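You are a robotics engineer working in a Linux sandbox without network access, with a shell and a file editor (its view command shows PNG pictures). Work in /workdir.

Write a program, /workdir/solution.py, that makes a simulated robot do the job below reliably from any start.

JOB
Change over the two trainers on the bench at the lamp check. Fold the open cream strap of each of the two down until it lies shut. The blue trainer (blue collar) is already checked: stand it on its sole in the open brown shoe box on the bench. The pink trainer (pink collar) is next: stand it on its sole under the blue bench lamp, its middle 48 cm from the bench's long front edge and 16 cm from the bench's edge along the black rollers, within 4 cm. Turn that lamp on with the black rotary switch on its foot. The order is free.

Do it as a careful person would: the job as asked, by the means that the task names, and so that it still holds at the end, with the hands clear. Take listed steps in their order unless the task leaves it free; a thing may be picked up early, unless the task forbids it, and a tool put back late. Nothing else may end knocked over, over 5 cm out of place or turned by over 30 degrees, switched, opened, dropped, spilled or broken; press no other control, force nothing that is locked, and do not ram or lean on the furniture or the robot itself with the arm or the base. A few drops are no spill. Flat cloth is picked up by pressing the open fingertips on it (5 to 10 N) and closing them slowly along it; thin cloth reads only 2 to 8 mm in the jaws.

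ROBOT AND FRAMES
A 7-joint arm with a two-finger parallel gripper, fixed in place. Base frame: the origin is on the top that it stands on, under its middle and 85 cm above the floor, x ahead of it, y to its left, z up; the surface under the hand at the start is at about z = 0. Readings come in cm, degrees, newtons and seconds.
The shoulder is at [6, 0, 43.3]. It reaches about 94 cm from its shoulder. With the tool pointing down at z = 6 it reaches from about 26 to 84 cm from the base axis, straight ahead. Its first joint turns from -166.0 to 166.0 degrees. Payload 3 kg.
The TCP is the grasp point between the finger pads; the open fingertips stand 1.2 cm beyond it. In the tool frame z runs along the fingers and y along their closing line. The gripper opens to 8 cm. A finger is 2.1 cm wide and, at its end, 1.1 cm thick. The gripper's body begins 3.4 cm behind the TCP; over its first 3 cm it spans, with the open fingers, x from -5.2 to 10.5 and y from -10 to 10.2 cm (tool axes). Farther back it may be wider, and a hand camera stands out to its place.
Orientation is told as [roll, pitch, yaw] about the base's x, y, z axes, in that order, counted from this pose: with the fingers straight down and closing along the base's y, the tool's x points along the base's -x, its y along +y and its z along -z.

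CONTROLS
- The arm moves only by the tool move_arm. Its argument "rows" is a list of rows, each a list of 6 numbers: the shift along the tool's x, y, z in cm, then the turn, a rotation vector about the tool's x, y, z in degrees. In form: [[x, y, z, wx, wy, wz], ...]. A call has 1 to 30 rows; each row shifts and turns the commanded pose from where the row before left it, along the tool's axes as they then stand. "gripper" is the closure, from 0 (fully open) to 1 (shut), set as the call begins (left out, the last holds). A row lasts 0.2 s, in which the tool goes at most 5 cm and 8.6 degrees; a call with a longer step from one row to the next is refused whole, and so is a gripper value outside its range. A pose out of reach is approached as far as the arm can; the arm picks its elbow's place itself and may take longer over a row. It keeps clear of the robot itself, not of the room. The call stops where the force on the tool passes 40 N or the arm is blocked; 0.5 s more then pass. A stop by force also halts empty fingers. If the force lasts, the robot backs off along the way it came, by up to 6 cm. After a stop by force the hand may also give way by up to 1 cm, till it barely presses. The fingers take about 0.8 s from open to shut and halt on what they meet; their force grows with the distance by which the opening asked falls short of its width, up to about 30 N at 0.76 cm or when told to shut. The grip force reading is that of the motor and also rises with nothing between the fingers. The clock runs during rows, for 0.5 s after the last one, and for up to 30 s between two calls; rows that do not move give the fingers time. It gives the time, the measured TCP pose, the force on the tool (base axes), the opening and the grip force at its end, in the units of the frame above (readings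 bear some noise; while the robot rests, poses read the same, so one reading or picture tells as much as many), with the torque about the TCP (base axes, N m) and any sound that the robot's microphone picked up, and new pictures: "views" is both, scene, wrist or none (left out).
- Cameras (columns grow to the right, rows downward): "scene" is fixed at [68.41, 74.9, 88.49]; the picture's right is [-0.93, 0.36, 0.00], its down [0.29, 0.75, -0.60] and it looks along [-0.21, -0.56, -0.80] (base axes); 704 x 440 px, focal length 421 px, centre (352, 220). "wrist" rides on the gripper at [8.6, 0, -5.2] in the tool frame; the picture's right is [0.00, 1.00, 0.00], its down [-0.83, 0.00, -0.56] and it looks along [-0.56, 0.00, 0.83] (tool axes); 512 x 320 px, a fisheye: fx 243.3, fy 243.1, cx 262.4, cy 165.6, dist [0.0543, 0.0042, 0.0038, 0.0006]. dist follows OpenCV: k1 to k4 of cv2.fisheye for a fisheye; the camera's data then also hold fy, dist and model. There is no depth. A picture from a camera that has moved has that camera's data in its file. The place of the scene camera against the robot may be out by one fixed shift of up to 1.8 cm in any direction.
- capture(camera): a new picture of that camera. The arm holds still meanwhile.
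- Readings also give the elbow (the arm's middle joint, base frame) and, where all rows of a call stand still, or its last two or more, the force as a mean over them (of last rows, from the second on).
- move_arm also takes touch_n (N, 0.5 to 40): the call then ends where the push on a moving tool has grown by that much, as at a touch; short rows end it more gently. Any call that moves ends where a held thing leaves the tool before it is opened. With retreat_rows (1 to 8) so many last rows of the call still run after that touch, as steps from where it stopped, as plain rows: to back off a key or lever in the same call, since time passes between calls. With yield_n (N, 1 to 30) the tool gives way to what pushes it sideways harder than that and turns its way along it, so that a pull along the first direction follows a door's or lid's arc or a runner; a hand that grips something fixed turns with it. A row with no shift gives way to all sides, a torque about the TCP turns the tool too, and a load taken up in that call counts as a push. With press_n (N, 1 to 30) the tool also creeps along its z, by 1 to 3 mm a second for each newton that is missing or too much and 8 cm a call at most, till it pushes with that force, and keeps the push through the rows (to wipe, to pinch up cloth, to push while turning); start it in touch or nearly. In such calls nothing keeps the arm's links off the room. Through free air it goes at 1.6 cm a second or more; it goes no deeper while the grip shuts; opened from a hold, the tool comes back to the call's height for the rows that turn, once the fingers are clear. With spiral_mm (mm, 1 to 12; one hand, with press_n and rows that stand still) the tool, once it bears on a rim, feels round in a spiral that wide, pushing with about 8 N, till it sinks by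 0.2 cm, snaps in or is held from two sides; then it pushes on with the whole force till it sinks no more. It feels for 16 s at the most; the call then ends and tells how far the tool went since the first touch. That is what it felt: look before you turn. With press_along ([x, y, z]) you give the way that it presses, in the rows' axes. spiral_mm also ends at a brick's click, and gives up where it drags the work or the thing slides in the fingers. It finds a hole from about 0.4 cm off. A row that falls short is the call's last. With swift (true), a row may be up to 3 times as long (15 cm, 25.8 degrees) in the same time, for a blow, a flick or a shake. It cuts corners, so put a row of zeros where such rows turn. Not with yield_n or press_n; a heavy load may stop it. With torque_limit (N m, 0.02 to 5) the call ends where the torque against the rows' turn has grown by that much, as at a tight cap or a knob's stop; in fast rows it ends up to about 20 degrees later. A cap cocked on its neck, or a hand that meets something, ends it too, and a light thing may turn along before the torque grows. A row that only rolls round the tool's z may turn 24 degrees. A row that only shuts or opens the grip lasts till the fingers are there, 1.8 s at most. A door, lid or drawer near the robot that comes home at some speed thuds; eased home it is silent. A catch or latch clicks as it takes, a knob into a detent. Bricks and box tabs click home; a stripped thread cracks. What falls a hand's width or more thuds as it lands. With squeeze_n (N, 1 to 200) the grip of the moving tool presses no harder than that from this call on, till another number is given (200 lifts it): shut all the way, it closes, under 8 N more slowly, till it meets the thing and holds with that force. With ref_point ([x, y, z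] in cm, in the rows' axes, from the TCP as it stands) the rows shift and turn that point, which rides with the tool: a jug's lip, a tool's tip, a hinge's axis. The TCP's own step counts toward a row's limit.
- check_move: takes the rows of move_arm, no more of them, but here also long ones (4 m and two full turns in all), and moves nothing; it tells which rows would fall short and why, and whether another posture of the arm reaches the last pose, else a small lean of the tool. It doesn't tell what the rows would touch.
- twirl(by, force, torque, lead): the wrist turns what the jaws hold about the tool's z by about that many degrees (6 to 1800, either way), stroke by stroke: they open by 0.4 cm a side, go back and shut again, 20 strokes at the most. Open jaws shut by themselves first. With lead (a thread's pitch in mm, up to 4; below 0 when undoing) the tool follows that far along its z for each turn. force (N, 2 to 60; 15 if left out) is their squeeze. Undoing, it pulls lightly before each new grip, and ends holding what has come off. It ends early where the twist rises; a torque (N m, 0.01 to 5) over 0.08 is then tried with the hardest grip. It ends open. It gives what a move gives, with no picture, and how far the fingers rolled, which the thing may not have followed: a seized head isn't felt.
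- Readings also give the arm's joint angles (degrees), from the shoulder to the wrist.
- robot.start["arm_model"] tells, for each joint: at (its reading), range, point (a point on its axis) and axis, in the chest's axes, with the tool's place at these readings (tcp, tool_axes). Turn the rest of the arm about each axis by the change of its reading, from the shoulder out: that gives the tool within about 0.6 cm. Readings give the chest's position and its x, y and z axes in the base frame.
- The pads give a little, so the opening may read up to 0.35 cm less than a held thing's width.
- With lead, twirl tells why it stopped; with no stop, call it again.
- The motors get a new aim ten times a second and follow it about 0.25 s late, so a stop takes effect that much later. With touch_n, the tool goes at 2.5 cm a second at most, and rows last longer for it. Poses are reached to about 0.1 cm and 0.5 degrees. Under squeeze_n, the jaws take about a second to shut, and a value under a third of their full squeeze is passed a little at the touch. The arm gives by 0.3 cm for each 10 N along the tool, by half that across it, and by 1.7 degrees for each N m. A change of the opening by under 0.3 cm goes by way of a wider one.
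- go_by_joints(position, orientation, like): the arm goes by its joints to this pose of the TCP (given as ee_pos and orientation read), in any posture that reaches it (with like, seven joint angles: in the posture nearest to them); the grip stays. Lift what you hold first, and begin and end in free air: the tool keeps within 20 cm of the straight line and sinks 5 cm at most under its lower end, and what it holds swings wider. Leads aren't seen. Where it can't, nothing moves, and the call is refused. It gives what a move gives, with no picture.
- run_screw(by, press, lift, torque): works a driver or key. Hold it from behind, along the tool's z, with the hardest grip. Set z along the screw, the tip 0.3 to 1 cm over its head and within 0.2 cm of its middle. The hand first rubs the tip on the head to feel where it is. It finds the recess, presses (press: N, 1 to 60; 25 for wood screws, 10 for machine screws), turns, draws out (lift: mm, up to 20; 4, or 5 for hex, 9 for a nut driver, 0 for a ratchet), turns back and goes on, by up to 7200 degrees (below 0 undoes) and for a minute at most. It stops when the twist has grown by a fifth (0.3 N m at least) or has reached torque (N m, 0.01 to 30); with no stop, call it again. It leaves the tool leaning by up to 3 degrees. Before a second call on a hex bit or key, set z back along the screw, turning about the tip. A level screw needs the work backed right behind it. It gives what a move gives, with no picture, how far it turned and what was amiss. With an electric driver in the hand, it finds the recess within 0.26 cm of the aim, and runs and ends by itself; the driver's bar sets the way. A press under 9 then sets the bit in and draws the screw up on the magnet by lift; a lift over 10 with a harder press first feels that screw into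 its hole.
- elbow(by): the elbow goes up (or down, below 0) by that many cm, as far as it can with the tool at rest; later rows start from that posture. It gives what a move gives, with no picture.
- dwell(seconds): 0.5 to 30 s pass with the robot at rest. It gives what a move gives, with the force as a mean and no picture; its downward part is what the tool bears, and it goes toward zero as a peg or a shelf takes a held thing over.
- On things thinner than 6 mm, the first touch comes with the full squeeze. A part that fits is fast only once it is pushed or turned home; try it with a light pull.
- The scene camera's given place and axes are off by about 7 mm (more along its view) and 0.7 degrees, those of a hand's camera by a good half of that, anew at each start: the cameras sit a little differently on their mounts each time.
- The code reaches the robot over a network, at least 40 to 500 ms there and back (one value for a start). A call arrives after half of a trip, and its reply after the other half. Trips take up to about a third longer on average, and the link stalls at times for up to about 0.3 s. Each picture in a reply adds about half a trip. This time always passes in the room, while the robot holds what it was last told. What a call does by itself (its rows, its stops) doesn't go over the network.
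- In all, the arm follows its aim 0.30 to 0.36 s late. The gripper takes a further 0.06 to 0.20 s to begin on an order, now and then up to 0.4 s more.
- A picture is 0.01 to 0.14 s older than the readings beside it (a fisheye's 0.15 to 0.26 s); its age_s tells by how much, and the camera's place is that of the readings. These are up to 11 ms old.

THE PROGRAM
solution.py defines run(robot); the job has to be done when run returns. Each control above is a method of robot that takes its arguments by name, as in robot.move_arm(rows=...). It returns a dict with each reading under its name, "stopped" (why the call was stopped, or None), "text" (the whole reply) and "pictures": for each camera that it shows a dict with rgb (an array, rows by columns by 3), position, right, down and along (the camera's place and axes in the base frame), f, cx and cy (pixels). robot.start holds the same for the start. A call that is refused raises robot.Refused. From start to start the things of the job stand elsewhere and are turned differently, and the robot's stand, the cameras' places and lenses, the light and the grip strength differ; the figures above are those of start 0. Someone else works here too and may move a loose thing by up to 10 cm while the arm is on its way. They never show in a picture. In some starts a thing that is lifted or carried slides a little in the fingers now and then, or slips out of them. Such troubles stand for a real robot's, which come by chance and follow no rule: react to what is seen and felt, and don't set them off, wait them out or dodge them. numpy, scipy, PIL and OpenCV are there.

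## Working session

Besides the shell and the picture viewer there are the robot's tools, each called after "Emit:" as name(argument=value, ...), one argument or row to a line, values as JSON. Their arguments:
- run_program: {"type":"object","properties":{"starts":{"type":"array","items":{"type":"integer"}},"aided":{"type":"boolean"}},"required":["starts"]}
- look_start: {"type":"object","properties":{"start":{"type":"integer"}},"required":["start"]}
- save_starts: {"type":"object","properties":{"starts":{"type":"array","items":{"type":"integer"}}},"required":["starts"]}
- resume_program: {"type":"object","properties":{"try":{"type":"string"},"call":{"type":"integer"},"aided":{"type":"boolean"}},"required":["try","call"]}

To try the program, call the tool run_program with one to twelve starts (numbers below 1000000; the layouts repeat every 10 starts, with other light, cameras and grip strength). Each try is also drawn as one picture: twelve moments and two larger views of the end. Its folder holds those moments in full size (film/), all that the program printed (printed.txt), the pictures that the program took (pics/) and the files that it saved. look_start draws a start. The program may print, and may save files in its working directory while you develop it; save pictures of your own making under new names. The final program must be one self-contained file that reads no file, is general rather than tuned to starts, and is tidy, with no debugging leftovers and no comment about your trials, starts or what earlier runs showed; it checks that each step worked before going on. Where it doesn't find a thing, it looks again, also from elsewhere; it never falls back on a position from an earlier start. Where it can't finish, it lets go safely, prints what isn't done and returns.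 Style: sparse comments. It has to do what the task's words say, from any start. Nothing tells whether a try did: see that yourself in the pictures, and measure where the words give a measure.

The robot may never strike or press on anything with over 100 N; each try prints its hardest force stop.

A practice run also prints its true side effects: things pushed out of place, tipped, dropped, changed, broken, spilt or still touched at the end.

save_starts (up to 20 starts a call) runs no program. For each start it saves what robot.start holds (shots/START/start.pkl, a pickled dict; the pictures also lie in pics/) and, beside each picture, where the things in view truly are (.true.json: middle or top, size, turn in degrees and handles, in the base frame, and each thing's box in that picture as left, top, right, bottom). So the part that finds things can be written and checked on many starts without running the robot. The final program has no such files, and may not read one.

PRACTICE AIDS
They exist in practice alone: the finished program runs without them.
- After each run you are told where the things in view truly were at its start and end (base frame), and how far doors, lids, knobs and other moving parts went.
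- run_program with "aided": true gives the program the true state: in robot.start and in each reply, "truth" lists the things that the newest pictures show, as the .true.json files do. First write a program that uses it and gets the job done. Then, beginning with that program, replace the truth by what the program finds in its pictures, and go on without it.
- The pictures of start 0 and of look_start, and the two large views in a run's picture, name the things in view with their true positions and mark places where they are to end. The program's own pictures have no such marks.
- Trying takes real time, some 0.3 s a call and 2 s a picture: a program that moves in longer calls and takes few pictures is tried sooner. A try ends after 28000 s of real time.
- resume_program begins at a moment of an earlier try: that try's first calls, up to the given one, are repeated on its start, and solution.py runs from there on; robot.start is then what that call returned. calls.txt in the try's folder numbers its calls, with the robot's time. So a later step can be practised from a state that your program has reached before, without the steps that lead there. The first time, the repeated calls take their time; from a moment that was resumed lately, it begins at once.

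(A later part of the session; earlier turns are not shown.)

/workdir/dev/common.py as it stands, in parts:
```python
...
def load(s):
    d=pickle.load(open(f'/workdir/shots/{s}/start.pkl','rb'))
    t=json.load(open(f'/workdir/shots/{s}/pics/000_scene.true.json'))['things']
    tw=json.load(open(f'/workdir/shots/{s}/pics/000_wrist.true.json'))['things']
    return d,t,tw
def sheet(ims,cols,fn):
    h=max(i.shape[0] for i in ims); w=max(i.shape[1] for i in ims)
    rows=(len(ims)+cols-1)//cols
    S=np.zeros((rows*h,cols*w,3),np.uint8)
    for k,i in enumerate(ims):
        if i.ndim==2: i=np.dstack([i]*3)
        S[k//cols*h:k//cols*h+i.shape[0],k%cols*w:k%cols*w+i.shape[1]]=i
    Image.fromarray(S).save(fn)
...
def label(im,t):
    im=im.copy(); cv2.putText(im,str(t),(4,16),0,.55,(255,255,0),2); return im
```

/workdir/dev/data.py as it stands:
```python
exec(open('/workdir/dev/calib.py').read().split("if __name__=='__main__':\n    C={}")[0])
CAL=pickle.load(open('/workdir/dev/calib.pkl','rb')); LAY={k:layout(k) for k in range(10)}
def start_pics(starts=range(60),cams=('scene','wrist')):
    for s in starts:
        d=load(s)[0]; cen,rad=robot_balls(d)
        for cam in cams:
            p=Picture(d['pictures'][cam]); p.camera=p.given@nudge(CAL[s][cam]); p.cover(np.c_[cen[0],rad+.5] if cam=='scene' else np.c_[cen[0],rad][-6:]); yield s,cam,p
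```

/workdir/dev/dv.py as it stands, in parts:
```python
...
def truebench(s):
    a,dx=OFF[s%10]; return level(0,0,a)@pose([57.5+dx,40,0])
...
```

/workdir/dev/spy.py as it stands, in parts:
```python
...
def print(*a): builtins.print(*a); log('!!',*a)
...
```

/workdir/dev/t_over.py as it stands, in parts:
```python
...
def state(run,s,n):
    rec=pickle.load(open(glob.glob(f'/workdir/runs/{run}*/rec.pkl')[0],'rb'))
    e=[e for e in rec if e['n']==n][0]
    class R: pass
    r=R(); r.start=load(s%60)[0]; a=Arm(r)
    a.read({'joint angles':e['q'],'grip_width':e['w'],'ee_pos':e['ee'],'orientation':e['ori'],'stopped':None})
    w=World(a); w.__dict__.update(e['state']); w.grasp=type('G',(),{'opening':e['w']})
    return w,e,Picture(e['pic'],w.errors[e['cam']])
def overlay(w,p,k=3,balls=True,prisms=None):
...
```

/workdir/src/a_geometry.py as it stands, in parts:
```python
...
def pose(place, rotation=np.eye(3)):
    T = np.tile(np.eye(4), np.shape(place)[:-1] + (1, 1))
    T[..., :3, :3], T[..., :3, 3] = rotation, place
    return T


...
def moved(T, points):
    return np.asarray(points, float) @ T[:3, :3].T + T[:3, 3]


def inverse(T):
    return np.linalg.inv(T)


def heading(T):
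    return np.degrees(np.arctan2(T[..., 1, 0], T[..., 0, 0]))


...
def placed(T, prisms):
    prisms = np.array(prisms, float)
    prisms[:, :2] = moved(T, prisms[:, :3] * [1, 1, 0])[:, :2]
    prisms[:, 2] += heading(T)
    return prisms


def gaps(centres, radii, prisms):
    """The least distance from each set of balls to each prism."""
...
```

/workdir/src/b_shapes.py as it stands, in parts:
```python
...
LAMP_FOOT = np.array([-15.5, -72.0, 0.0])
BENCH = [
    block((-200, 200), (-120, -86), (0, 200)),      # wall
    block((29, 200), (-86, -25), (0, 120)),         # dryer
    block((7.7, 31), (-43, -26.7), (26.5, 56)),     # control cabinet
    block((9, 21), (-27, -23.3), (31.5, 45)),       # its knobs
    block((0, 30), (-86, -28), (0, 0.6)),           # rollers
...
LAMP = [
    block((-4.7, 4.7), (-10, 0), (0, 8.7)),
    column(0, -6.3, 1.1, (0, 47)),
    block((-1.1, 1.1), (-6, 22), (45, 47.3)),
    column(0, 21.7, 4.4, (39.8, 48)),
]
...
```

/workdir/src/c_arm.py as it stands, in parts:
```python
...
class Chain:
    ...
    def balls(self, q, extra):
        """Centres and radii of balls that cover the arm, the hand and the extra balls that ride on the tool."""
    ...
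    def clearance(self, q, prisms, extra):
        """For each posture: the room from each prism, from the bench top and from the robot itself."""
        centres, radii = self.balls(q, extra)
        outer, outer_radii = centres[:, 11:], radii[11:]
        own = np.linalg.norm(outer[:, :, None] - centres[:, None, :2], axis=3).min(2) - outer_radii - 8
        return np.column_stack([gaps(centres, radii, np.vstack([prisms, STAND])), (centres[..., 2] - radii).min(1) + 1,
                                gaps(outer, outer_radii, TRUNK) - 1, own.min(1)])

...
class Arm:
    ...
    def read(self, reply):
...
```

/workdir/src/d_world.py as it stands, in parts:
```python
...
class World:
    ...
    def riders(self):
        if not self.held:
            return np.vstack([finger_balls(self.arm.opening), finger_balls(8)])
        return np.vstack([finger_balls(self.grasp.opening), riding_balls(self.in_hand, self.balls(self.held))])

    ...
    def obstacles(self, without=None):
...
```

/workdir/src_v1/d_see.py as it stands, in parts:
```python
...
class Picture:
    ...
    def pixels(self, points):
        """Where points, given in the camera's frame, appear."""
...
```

```bash
cd /workdir; cat dev/t_why.py; dev/lg 026_start22 60 | grep -n -B3 -A1 "SET_DOWN box" | head -12;  dev/brief 026_start29 170| grep -v "move n.* w[0-9.]* *$" | head -130
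```

```text
exec(open('/workdir/dev/mock.py').read().split("if __name__=='__main__':\n  for")[0])
def setup(s):
    L={n:T for _,T,n in LAY[s%10]}; r=Mock(load(s)[0]); j=Job(r); r.job=j; w=j.world; B=truebench(s)
    w.bench=B; w.poses=dict(lamp=B@pose(LAMP_FOOT),blue=L[BLUE],pink=L[PINK],box=L[BROWN]); w.lost=set(); return j,w
def why(j,task,top=8):
    ch=j.arm.chain; st=np.array(task.strokes); idx=np.repeat(np.arange(len(st)),30); q,ok=ch.solve(st[idx,0],ch.seeds(st[idx,0],np.random.default_rng(0)),30)
    R=[]
    for k in range(st.shape[1]):
        q,g=ch.solve(st[idx,k],q,6); ok&=g; R.append(ch.clearance(q,task.prisms,task.extra))
    R=np.array(R); m=np.where(ok,R.min((0,2)),-99); seen=set()
    for i in np.argsort(-m):
        if idx[i] in seen: continue
        seen.add(idx[i]); k,p=np.unravel_index(R[:,i].argmin(),R[:,i].shape); T=inverse(j.world.bench)@st[idx[i],2]
        print('     ',idx[i],'reach',len(set(idx[ok])),'room %.1f'%m[i],'pose',k,'prism',p,'of',len(task.prisms),'hand x',T[:3,0].round(1),'z',T[:3,2].round(1))
        if len(seen)>=top: break
if __name__=='__main__':
  for s in(1,4):
    j,w=setup(s); w.poses['blue']=w.poses['box']; w.shut.add('blue'); T=inverse(w.bench)@w.poses['pink']; print(T[:2,3],heading(T),moved(inverse(w.bench),[0,0,0])); why(j,fold_task(w,'pink'))
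59-   57 111.8 move n1 [-12.3 -35.1   9.1] F[0.4, 0.9, -0.2] w5
60-   58 113.5 move n4 [-12.3 -35.   10.6] F[0.1, -0.4, -2.3] w
61-  look | blue HELD [-17.  -37.7   1.2] -150 t5 E0.3/0/t8 | p
62:SET_DOWN box
63-SET_DOWN aside
--
87-   83 153.5 move n1 [-12.6 -35.    9.1] F[0.1, -0.4, -0.1] w
88-   84 155.2 move n4 [-12.6 -35.   10.6] F[-0.2, -0.2, -2.7] 
89-  look | blue HELD [-17.4 -37.6   1.2] -150 t5 E0.3/0/t8 | p
90:SET_DOWN box
91-SET_DOWN aside
--
 look | blue wrist [-12.9 -41.5] 77 t0 s0.69 E0.4/-0/t0 | pink wrist [-16.9 -8.3] 136 t0 s0.63 E0.4/-1/t0 | box wrist [ 15.6 -15.] 42 t0 s0.42 E0.4/-1/t0
SURVEY
 look | blue wrist [-12.9 -41.5] 76 t0 s0.73 E0.3/-1/t0 | pink wrist [-17. -8.2] 137 t0 s0.62 E0.3/-0/t0 | box wrist [ 15.6 -15.] 42 t0 s0.48 E0.3/-1/t0
FOLD blue
 look | blue wrist [-12.8 -41.4] 76 t0 s0.75 E0.2/-1/t0 | pink wrist [-16.8 -8.4] 136 t0 s0.47 E0.4/-1/t0 | box wrist [ 15.7 -14.8] 43 t0 s0.37
 13 29.7 move n6 [-14.4 -39.8 11.5] F[1.0, 3.0, 3.4] w0.01 click 
 look | blue wrist [-13.3 -41.6] 75 t0 s0.67 E0.2/-1/t0 | pink wrist [-16.8 -8.4] 137 t0 s0.61 E0.4/-1/t0 | box wrist [ 15.8 -14.7] 43 t0 s0.34
FIND box
 look | blue wrist [-13.2 -41.4] 74 t0 s0.66 E0.1/-2/t0 | pink wrist [-16.7 -8.] 137 t0 s0.55 E0.1/0/t0 | box wrist [ 15.8 -14.6] 43 t0 s0.47 E0.2/-0/t0
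REACH_FOR blue box
 grasp None cpu0
REACH_FOR blue aside
 look | blue wrist [-13.3 -41.6] 75 t0 s0.59 E0.2/-1/t0
 grasp (([-1.9, 0. , 13. ]), ([-0.3, 0. , -1. ]), (0.6, 2.6)) cpu4
PICK blue
 look | blue HELD [-13.1 -40.9 1.3] 76 t2 E0.5/0/t1
SET_DOWN aside
 look | blue HELD [-13.9 -29.9 4.1] 120 t1 E0.4/0/t1| box wrist [ 15.7 -14.6] 43 t0 s0.42
 38 70.8 move n11 [-13. -31.7 13.1] F[-0.5, -0.4, -1.6] w1.18 s 11: touch 
FIND blue
 look | blue wrist [-13.9 -30.1] 119 t0 s0.73 E0.2/-1/t0 | pink wrist [-16.8 -8.2] 136 t0 s0.58 E0.2/-1/t0 | box wrist [ 15.7 -14.8] 43 t0 s0.51
FIND box
 look | blue wrist [-13.8 -30.] 119 t0 s0.69 E0.0/-1/t0 | pink wrist [-16.9 -8.1] 139 t0 s0.30 E0.2/2/t0 | box wrist [ 15.8 -14.6] 43 t0 s0.46 E0.2/-0/t0
REACH_FOR blue box
 look | blue wrist [-14. -30.1] 120 t0 s0.63 E0.3/-0/t0| box wrist [ 15.5 -14.7] 43 t0 s0.33
 grasp (([-7.3, 0. , 9.2]), ([-0.2, 0. , -1. ]), (4.8, 6.6)) cpu2
PICK blue
 look | blue HELD [-13.5 -31.3] 119 t2 E0.3/0/t0
SET_DOWN here
 look | blue HELD [-13. -32.3 0.8] 119 t7 E0.2/0/t6
 67 118.7 go_b n0 [ -9.7 -38.1 11.9] F[-0.3, -0.4, 0.5] w0.01 the held thing left the tool; the commanded pose is now the measured one
!! the blue trainer slipped out of the fingers
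 look | blue wrist [-13.4 -32.4] 117 t0 s0.62 E0.3/0/t0
FIND box
 look | blue wrist [-13.1 -32.3] 117 t0 s0.67 E0.0/-0/t0 | pink wrist [-16.8 -7.9] 137 t0 s0.37 E0.2/-0/t0 | box wrist [ 15.8 -14.6] 43 t0 s0.45 E0.2/-0/t0
REACH_FOR blue box
 look | blue wrist [-16.8 -39.7] 117 t0 s0.59 E0.3/-1/t0| box wrist [ 15.4 -14.6] 43 t0 s0.33
!! the blue trainer was not where it had been
 look | blue wrist [-16.8 -39.7] 117 t0 s0.59 E0.3/-1/t0| box wrist [ 15.4 -14.6] 43 t0 s0.32
FIND box
 look | blue wrist [-16.4 -39.6] 117 t0 s0.62 E0.1/-1/t0 | pink wrist [-16.7 -7.9] 137 t0 s0.38 E0.2/-0/t0 | box wrist [ 15.8 -14.6] 43 t0 s0.46 E0.2/-0/t0
REACH_FOR blue box
 grasp None cpu0
REACH_FOR blue aside
 look | blue wrist [-16.6 -39.8] 117 t0 s0.62 E0.1/-1/t0
 grasp (([-1.9, 0. , 13.1]), ([-0.7, 0. , -0.7]), (0.6, 2.6)) cpu5
PICK blue
 look | blue HELD [-17.2 -38.7 2.1] 118 t8 E0.6/-0/t1
SET_DOWN aside
 look | blue HELD [-14.1 -29.8 4.3] 121 t1 E0.9/1/t8| box wrist [ 15.8 -14.6] 43 t0 s0.39
 109 188.3 move n12 [-13.4 -31.1 14.9] F[0.1, 0.3, -2.0] w1.16 s 6: touch 
!! the blue trainer met something on its way down
 look | blue HELD [-14.2 -29.4 3.8] 120 t3 E1.1/0/t8| box wrist [ 15.8 -14.6] 43 t0 s0.39
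SET_DOWN here
 look | blue HELD [-14. -29.7 1.7] 120 t1 E0.9/1/t10| box wrist [ 15.9 -14.7] 43 t0 s0.37
 117 195.6 move n7 [-13.4 -30.5 14.7] F[-0.4, 0.2, -2.2] w1.18 s 2: touch 
FIND blue
 look | blue wrist [-13.4 -30.9] 118 t0 s0.73 E0.2/-1/t0 | pink wrist [-16.9 -8.2] 137 t0 s0.47 E0.3/-0/t0 | box wrist [ 15.8 -14.6] 43 t0 s0.54
FOLD pink
 look| pink wrist [-16.7 -8.2] 136 t0 s0.72 E0.2/-1/t0 | box wrist [ 15.9 -14.9] 42 t0 s0.45
 130 221.6 move n4 [-18.9 -8.8 11.5] F[-1.1, 0.3, 0.8] w0.0 click 
 look| pink wrist [-16.9 -8.5] 135 t0 s0.67 E0.1/-1/t0 | box wrist [ 15.9 -14.9] 42 t0 s0.45
SWITCH_ON
 look| pink scene [-16.9 -8.5] 135 t0 s0.57 E0.1/-1/t0
 149 268.0 move n4 [-14.5 -65.5 4.5] F[-0.6, 0.2, 1.5] w7.98 click 
CHECK_LAMP
 look | blue wrist [-13.4 -30.9] 118 t0 s0.55 E0.2/-1/t0
FIND box
 look | blue wrist [-13.3 -30.8] 118 t0 s0.63 E0.1/-1/t0 | pink wrist [-16.8 -8.5] 136 t0 s0.50 E0.0/-0/t0 | box wrist [ 15.8 -14.7] 43 t0 s0.54 E0.2/-0/t0
REACH_FOR blue box
 look | blue wrist [-13.6 -30.9] 118 t0 s0.48 E0.3/-1/t0| box wrist [ 15.4 -14.6] 43 t0 s0.32
 grasp (([-7.3, 0. , 9.2]), ([-0.2, 0. , -1. ]), (4.8, 6.6)) cpu2
PICK blue
 look | blue HELD [-13.1 -32.1 0.8] 118 t8 E0.2/-0/t7
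SET_DOWN box
SET_DOWN aside
 look | blue HELD [-13.3 -31.3 2.3] 120 t11 E0.6/-0/t17
 look | blue HELD [-13.4 -31.3 2.9] 120 t9 E0.7/0/t17
 look | blue HELD [-14. -29.9 4. ] 120 t0 E0.7/1/t8| box wrist [ 15.5 -14.7] 43 t0 s0.32
 187 331.2 move n12 [-10. -36.8 10.4] F[-0.5, 0.5, -1.3] w5.32 s 8: touch 
FIND blue
 look | blue wrist [-13.2 -31.] 119 t0 s0.63 E0.1/-0/t0 | pink wrist [-17. -8.6] 136 t0 s0.62 E0.2/0/t0 | box wrist [ 15.8 -14.6] 43 t0 s0.52
FIND box
 look | blue wrist [-13. -31.] 119 t0 s0.64 E0.1/-0/t0 | pink wrist [-16.8 -8.4] 136 t0 s0.53 E0.0/-0/t0 | box wrist [ 15.8 -14.7] 43 t0 s0.53 E0.2/-0/t0
REACH_FOR blue box
 look | blue wrist [-13.3 -31.1] 119 t0 s0.47 E0.2/-0/t0| box wrist [ 15.4 -14.6] 42 t0 s0.32
 grasp (([-7.3, 0. , 9.2]), ([-0.2, 0. , -1. ]), (4.8, 6.6)) cpu2
PICK blue
 look | blue HELD [-12.8 -32. 0.8] 118 t8 E0.2/0/t7
SET_DOWN box
SET_DOWN aside
 look | blue HELD [-13.2 -31.4 2.4] 120 t11 E0.6/-0/t18
 look | blue HELD [-13.3 -31.6 2.7] 121 t11 E0.6/1/t19
 look | blue HELD [-14.1 -30. 4. ] 120 t0 E0.7/-0/t8| box wrist [ 15.6 -14.6] 43 t0 s0.32
 220 384.0 move n11 [ -9.9 -36.9 8.8] F[1.1, -0.3, -0.5] w5.33 s 11: touch 
FIND blue
 look | blue wrist [-13.8 -30.1] 119 t0 s0.64 E0.2/-1/t0 | pink wrist [-17. -8.6] 136 t0 s0.56 E0.2/-0/t0 | box wrist [ 15.7 -14.7] 43 t0 s0.39
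FIND box
 look | blue wrist [-13.7 -30.] 119 t0 s0.64 E0.1/-1/t0 | pink wrist [-17. -8.2] 136 t0 s0.32 E0.3/-0/t0 | box wrist [ 15.8 -14.6] 43 t0 s0.47 E0.2/-0/t0
REACH_FOR blue box
 look | blue wrist [-14. -30.1] 120 t0 s0.57 E0.3/-0/t0| box wrist [ 15.4 -14.6] 43 t0 s0.32
 grasp (([-7.3, 0. , 9.2]), ([-0.2, 0. , -1. ]), (4.8, 6.6)) cpu3
PICK blue
 look | blue HELD [-13.6 -31.3 0.8] 119 t8 E0.2/0/t7
SET_DOWN box
SET_DOWN aside
 look | blue HELD [-13.1 -31.5 2.3] 120 t12 E0.6/0/t18
 look | blue HELD [-13.7 -31. 3.1] 120 t7 E0.7/0/t14
 look | blue HELD [-14.2 -30.1 3.9] -150 t1 E0.6/1/t8 | pink wrist [-17. -8.6] 138 t0 s0.65 E0.3/2/t0
 256 449.5 move n12 [ -7.1 -26.1 9.1] F[-0.2, 0.2, -1.1] w5.34 s 11: touch 
FIND blue
 look | blue wrist [-13.8 -29.8] -151 t0 s0.72 E0.2/0/t0 | pink wrist [-17. -8.6] 136 t0 s0.55 E0.3/-0/t0 | box wrist [ 15.7 -14.8] 43 t0 s0.37
FIND box
 look | blue wrist [-13.7 -29.7] -151 t0 s0.41 E0.1/-0/t0 | pink wrist [-16.9 -8.4] 136 t0 s0.53 E0.0/-0/t0 | box wrist [ 15.8 -14.7] 43 t0 s0.54 E0.2/-0/t0
REACH_FOR blue box
 look | blue wrist [-13.7 -29.7] -151 t0 s0.59 E0.1/0/t0 | pink wrist [-17. -8.6] 138 t0 s0.63 E0.3/2/t0
 grasp (([-7.3, 0. , 9.2]), ([-0.2, 0. , -1. ]), (4.8, 6.6)) cpu2
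PICK blue
 look | blue HELD [-12.8 -29.2 0.8] -151 t7 E0.1/-0/t7 | pink wrist [-17.4 -8.6] 137 t0 s0.36 E0.6/1/t0
SET_DOWN box
SET_DOWN aside
 look | blue HELD [ -9.1 -32.8 2.5] -121 t11 E0.6/-1/t18 | pink wrist [-17. -8.7] 137 t0 s0.55 E0.3/1/t0
 look | blue HELD [ -9.1 -32.6 2.6] -119 t10 E0.6/1/t20 | pink wrist [-16.9 -8.7] 137 t0 s0.49 E0.3/1/t0
 look | blue HELD [-10. -33.8 3.9] -90 t1 E0.5/1/t10
 289 500.6 move n11 [ -9.9 -26.1 8.9] F[-1.4, 0.3, -1.4] w5.28 s 11: touch 
FIND blue
 look | blue wrist [-10.3 -33.9] -92 t0 s0.73 E0.1/-1/t0 | pink wrist [-16.9 -8.5] 136 t0 s0.56 E0.1/-0/t0 | box wrist [ 15.9 -14.6] 43 t0 s0.45
FIND box
 look | blue wrist [-10.3 -33.8] -91 t0 s0.62 E0.2/-0/t0 | pink wrist [-17. -8.2] 136 t0 s0.31 E0.3/-0/t0 | box wrist [ 15.8 -14.6] 43 t0 s0.44 E0.2/-0/t0
REACH_FOR blue box
```

```bash
cd /workdir; dev/lg 026_start38 210 | grep -v "^  look" | grep -B6 -A3 -i "force on the tool\|40 N\|force pass" | head -40; echo; dev/lg 026_start33 150 | grep -v "^  look" | sed -n '/SWITCH_ON/,/REACH_FOR/p' | grep -v "go_b" | head -40; echo;  dev/lg 026_start24 200 | grep -B7 -A2 "^!! the arm" ; echo; dev/lg 026_start22 150 | grep -v "^  look" | grep -B4 -A14 "^!! the finger"
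```

```text
   67 134.8 go_b n0 [-14.8 -61.7   9. ] F[-1.0, -0.2, -0.1] w7.97  
   70 140.8 move n19 [-14.9 -65.8   4. ] F[-0.2, 0.9, 0.2] w7.97  
   71 142.3 move n3 [-15.2 -65.7   3.9] F[0.0, 0.3, 0.2] w7.97  
   72 144.0 move n4 [-15.5 -65.7   4.1] F[0.7, 0.3, 1.2] w7.97  
   73 145.8 move n4 [-15.9 -65.8   4. ] F[0.2, -0.2, 0.6] w7.97  
   74 147.6 move n5 [-16.3 -65.7   4. ] F[1.7, 3.3, 5.6] w7.97  
   75 148.9 move n4 [-16.6 -65.6   3.9] F[0.1, 0.1, 1.4] w7.96 click s 3: the force on the tool passed its limit at 40 N (the readings are from af
   76 151.0 move n6 [-16.4 -65.7   6.5] F[-0.6, -0.3, -0.4] w8.01  
   77 152.5 move n3 [-14.8 -61.6   8.9] F[0.7, 0.7, 0.5] w8.01  
CHECK_LAMP

SWITCH_ON
   91 214.6 move n1 [-22.6  -9.6  21.6] F[0.8, 0.0, 0.7] w8.01  
   103 244.3 move n19 [-14.4 -65.6   4.1] F[0.6, -0.2, 0.3] w8.01  
   104 246.1 move n3 [-14.8 -65.8   4.1] F[-0.1, 0.3, 0.1] w8.01  
   105 247.9 move n3 [-15.2 -65.5   4.2] F[-0.1, -0.6, 0.6] w8.01  
   106 249.7 move n3 [-15.4 -65.5   4.3] F[2.0, 2.5, 0.6] w7.98  
   107 251.8 move n5 [-15.6 -65.7   4.2] F[1.7, -0.6, -0.8] w7.98  s 5: touch 
   108 254.2 move n6 [-15.3 -65.7   6.6] F[0.5, -0.7, 0.6] w7.98  
   109 256.0 move n3 [-14.1 -61.7   9.2] F[0.0, 0.1, -0.3] w7.98  
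CHECK_LAMP
!! the lamp did not come on
SWITCH_ON
   121 278.1 move n1 [-16.  -37.2  20. ] F[0.3, 0.4, 0.4] w7.98  
   128 295.5 move n19 [-14.5 -65.6   4.2] F[0.5, 0.6, -1.0] w7.98  
   129 297.3 move n3 [-14.9 -65.6   4.1] F[0.0, 0.0, 0.5] w7.98  
   130 299.3 move n4 [-15.2 -65.7   4.1] F[1.8, 1.6, 1.3] w7.99  
   131 301.3 move n4 [-15.4 -65.6   4.2] F[2.7, 1.7, -1.0] w7.97  
   132 303.5 move n5 [-16.2 -65.7   4.2] F[1.9, 0.0, 0.8] w7.98 click 
   133 305.9 move n6 [-15.9 -65.7   6.7] F[-0.2, 0.7, -0.2] w7.98  
   134 307.7 move n3 [-14.6 -61.7   9.2] F[0.0, 0.3, 0.6] w7.98  
CHECK_LAMP
REACH_FOR pink lamp

  look | blue scene [-12.9 -52.3   0. ] 179 t0 s0.59 E0.1/-1/t0 | pink wrist [-13.7 -16.7  -0. ] 61 t0 s0.63 E0.2/-1/t0 | box wrist [ 16.8 -13.5  -0. ] -6 t0 s0.44 E0.2/0/t0
REACH_FOR blue box
   26 54.2 go_b n0 [ 8.  -8.6 26. ] F[0.3, 0.5, 0.8] w0.0  
   27 55.9 go_b n0 [ 3.  -7.2 25.1] F[-0.7, -0.2, -0.4] w0.0  
   28 57.5 go_b n0 [-18.3 -31.7  16.3] F[-0.4, -0.2, -0.1] w0.0  
   29 59.4 go_b n0 [ -7.3 -37.5  14.9] F[-0.4, -0.6, -0.4] w0.0  
   30 60.9 go_b n0 [ -4.  -50.2  15.8] F[0.4, 0.1, 0.6] w0.0  the arm was blocked (forearm on something outside); the commanded pose is now the measured
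!! the arm was stopped on its way
  look | blue wrist [-12.8 -52.3   0. ] 179 t0 s0.58 E0.2/-1/t0 | pink scene [-13.7 -16.7  -0. ] 61 t0 s0.70 E0.2/-1/t0 | box scene [ 16.8 -13.5  -0. ] -6 t0 s0.45 E0.2/0/t0
FIND box

   166 294.6 go_b n0 [  1.8 -31.7  14.8] F[-0.1, -0.5, -0.9] w7.97  
   167 296.7 go_b n0 [-11.7 -62.1   8.9] F[0.3, 0.2, 0.1] w7.97  
   170 303.2 move n20 [-11.8 -66.3   4.1] F[0.3, 0.9, 1.5] w7.96  s 20: touch 
   171 305.1 move n5 [-11.8 -62.2   8.9] F[0.0, -0.8, 0.7] w7.97  
!! the finger met something beside the switch
SWITCH_ON
   174 307.2 move n1 [-11.8 -62.2   8.9] F[-0.1, -0.1, 0.3] w7.97  
   175 309.8 go_b n0 [-12.9 -61.8   9.5] F[1.2, 0.1, 0.2] w7.97  
   178 315.5 move n19 [-13.  -65.9   4.6] F[-0.7, 0.0, 0.6] w7.97  
   179 317.2 move n4 [-13.4 -65.8   4.5] F[-0.1, -0.2, 0.6] w7.97  
   180 318.9 move n4 [-13.8 -65.8   4.5] F[0.2, -0.4, -0.4] w7.97  
   181 320.4 move n3 [-14.1 -65.8   4.6] F[1.6, 1.3, 0.6] w7.97  
   182 322.0 move n4 [-14.6 -65.9   4.5] F[-1.1, -0.9, -0.3] w7.97 click 
   183 324.2 move n6 [-14.3 -65.9   7. ] F[-1.0, 0.2, 0.1] w7.97  
   184 325.6 move n3 [-12.9 -61.8   9.6] F[-0.2, -0.4, -0.6] w7.97  
CHECK_LAMP
   185 328.1 go_b n0 [ -8.9 -53.    9. ] F[0.0, 0.3, 0.1] w7.97  
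   186 329.8 go_b n0 [ -6.6 -51.1   8.7] F[-0.5, -0.3, 0.1] w7.97  
   187 331.5 go_b n0 [ -4.  -50.5   6.7] F[-0.4, 0.4, 0.6] w7.97  
```

```bash
cd /workdir; cat > dev/t_hit2.py <<'E'
exec(open('/workdir/dev/t_over.py').read().split("if __name__=='__main__':\n    ims")[0])
ims=[]; run,s=sys.argv[1],int(sys.argv[2])
for n in map(int,sys.argv[3:]):
    w,e,p=state(run,s,n); B=truebench(s); print('q',w.arm.q,'bench err',(inverse(B)@w.bench)[:3,3],heading(inverse(B)@w.bench).round(1),'shade',moved(inverse(B)@w.poses['lamp'],[0,21.7,0]))
    ch=w.arm.chain; print('own',ch.clearance(w.arm.q[None],w.obstacles(),w.riders()).min().round(1))
    pr=np.vstack([placed(B,BENCH),placed(B@pose(LAMP_FOOT),LAMP)]); c,rad=ch.balls(w.arm.q[None],w.riders()); best=(9,None)
    for k in range(len(rad)):
        g=gaps(c[:,k:k+1],rad[k:k+1],pr)[0]
        if g.min()<3.5: print('  ball',k,moved(inverse(B),c[0,k]),rad[k],'gap %.1f'%g.min(),'prism',g.argmin())
        if g.min()<best[0]: best=(g.min(),c[0,k])
    im=overlay(w,p,4); c=p.pixels(moved(inverse(p.camera),best[1]))*4
    x,y=int(np.clip(c[0]-400,0,2816-800)),int(np.clip(c[1]-350,0,1760-700)); ims.append(im[y:y+700,x:x+800])
    ims.append(overlay(w,p,4,False,np.zeros((0,8)))[y:y+700,x:x+800])
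sheet(ims[:4],2,'/workdir/viz/a.png')
E
python dev/t_hit2.py 026_start24 24 31
```

```text
q [ -8.6  36.4 -50.  129.9  32.5  48.  -39.2] bench err [0.1  0.22 0.  ] -0.0 shade [-15.42 -50.08   0.  ]
own 1.5
  ball 9 [ -7.77 -39.37  45.61] 5.7 gap 3.3 prism 14
  ball 13 [  0.   -38.52  36.24] 5.6 gap 2.1 prism 2
  ball 15 [ -6.47 -47.06  38.23] 3.0 gap 2.4 prism 14
  ball 16 [ -5.72 -47.21  41.14] 2.5 gap 3.4 prism 14
  ball 17 [ -8.4  -45.48  39.86] 2.5 gap 1.7 prism 14
  ball 18 [ -8.76 -45.98  36.52] 2.5 gap 2.4 prism 14
  ball 24 [  3.84 -47.59  41.57] 2.5 gap 3.5 prism 2
  ball 89 [  3.32 -49.87  39.43] 4.7 gap 3.4 prism 2
```

View /workdir/viz/a.png

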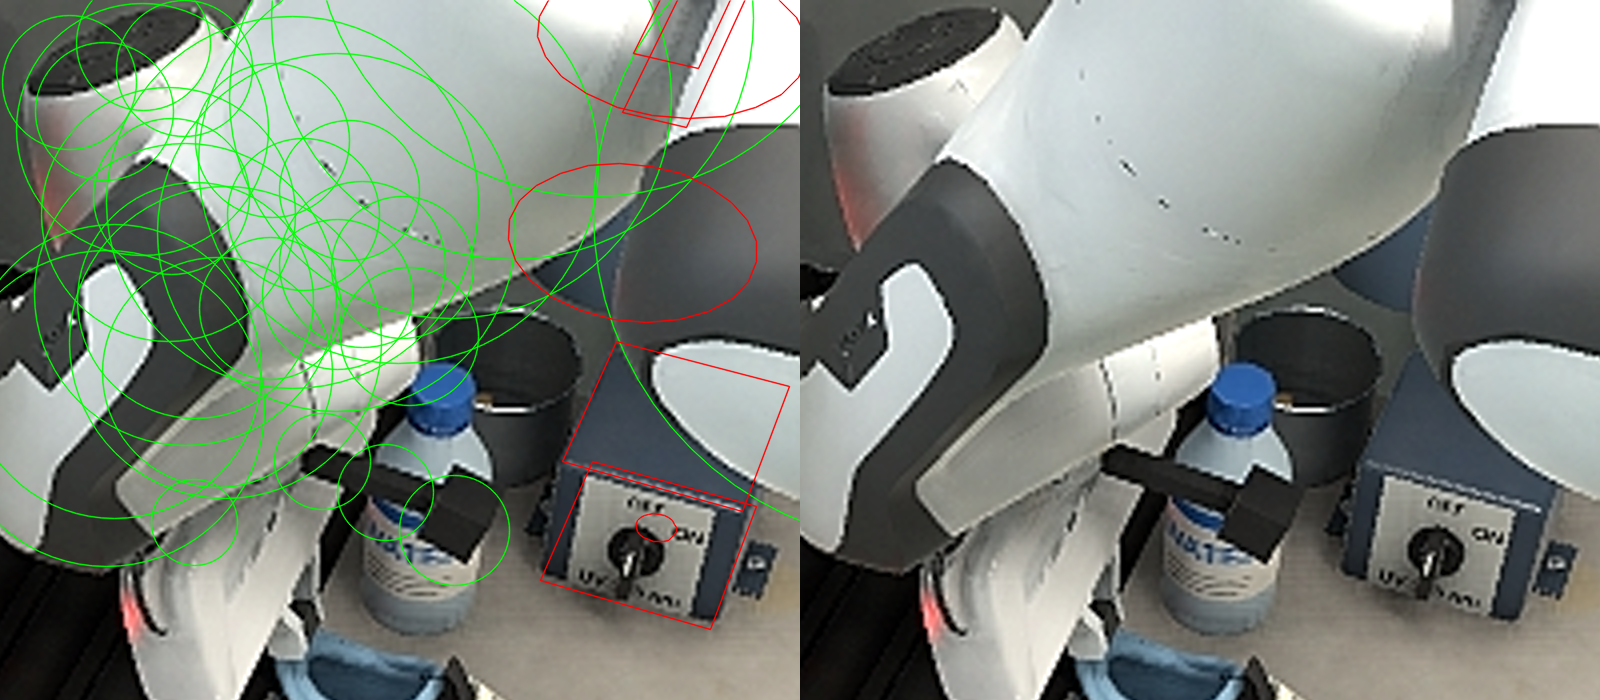

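```bash
cd /workdir; cat > dev/t_cab.py <<'E'
exec(open('/workdir/dev/t_over.py').read().split("if __name__=='__main__':\n    ims")[0])
c=[]
for s in range(60):
    st=load(s)[0]; B=truebench(s); d=st['pictures']['scene']; p=Picture(d); uv=p.pixels(moved(inverse(p.camera)@B,[7.7,-38,38]))
    if 30<uv[0]<670 and 30<uv[1]<410: c.append((moved(inverse(B),d['position'])[0],s))
c.sort(); print(c[:10]); ims=[]
for _,s in c[:4]:
    st=load(s)[0]; B=truebench(s); p=Picture(st['pictures']['scene']); k=3
    im=cv2.resize(np.clip(p.data['rgb']*1.2,0,255).astype(np.uint8),None,fx=k,fy=k,interpolation=cv2.INTER_CUBIC)
    px=lambda P:((p.pixels(moved(inverse(p.camera)@B,P))+.5)*k).astype(np.int32)
    for x in(7.7,31): cv2.polylines(im,[px([[x,-43,26.5],[x,-26.7,26.5],[x,-26.7,56],[x,-43,56]])],True,(255,0,0),1,cv2.LINE_AA)
    u=px([7.7,-38,38]); x,y=int(np.clip(u[0]-400,0,2112-800)),int(np.clip(u[1]-300,0,1320-600)); ims.append(label(im[y:y+600,x:x+800].copy(),s))
sheet(ims,2,'/workdir/viz/a.png')
E
python dev/t_cab.py
```

```text
[(np.float64(-76.11105048082993), 6), (np.float64(-67.71000000000001), 20), (np.float64(-66.3), 13), (np.float64(-59.92462120245875), 34), (np.float64(-55.880725471082826), 29), (np.float64(-52.99648486085282), 38), (np.float64(-50.025881322858204), 21), (np.float64(-45.903448788540636), 2), (np.float64(-43.89451047295971), 14), (np.float64(-43.17401661316055), 37)]
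```

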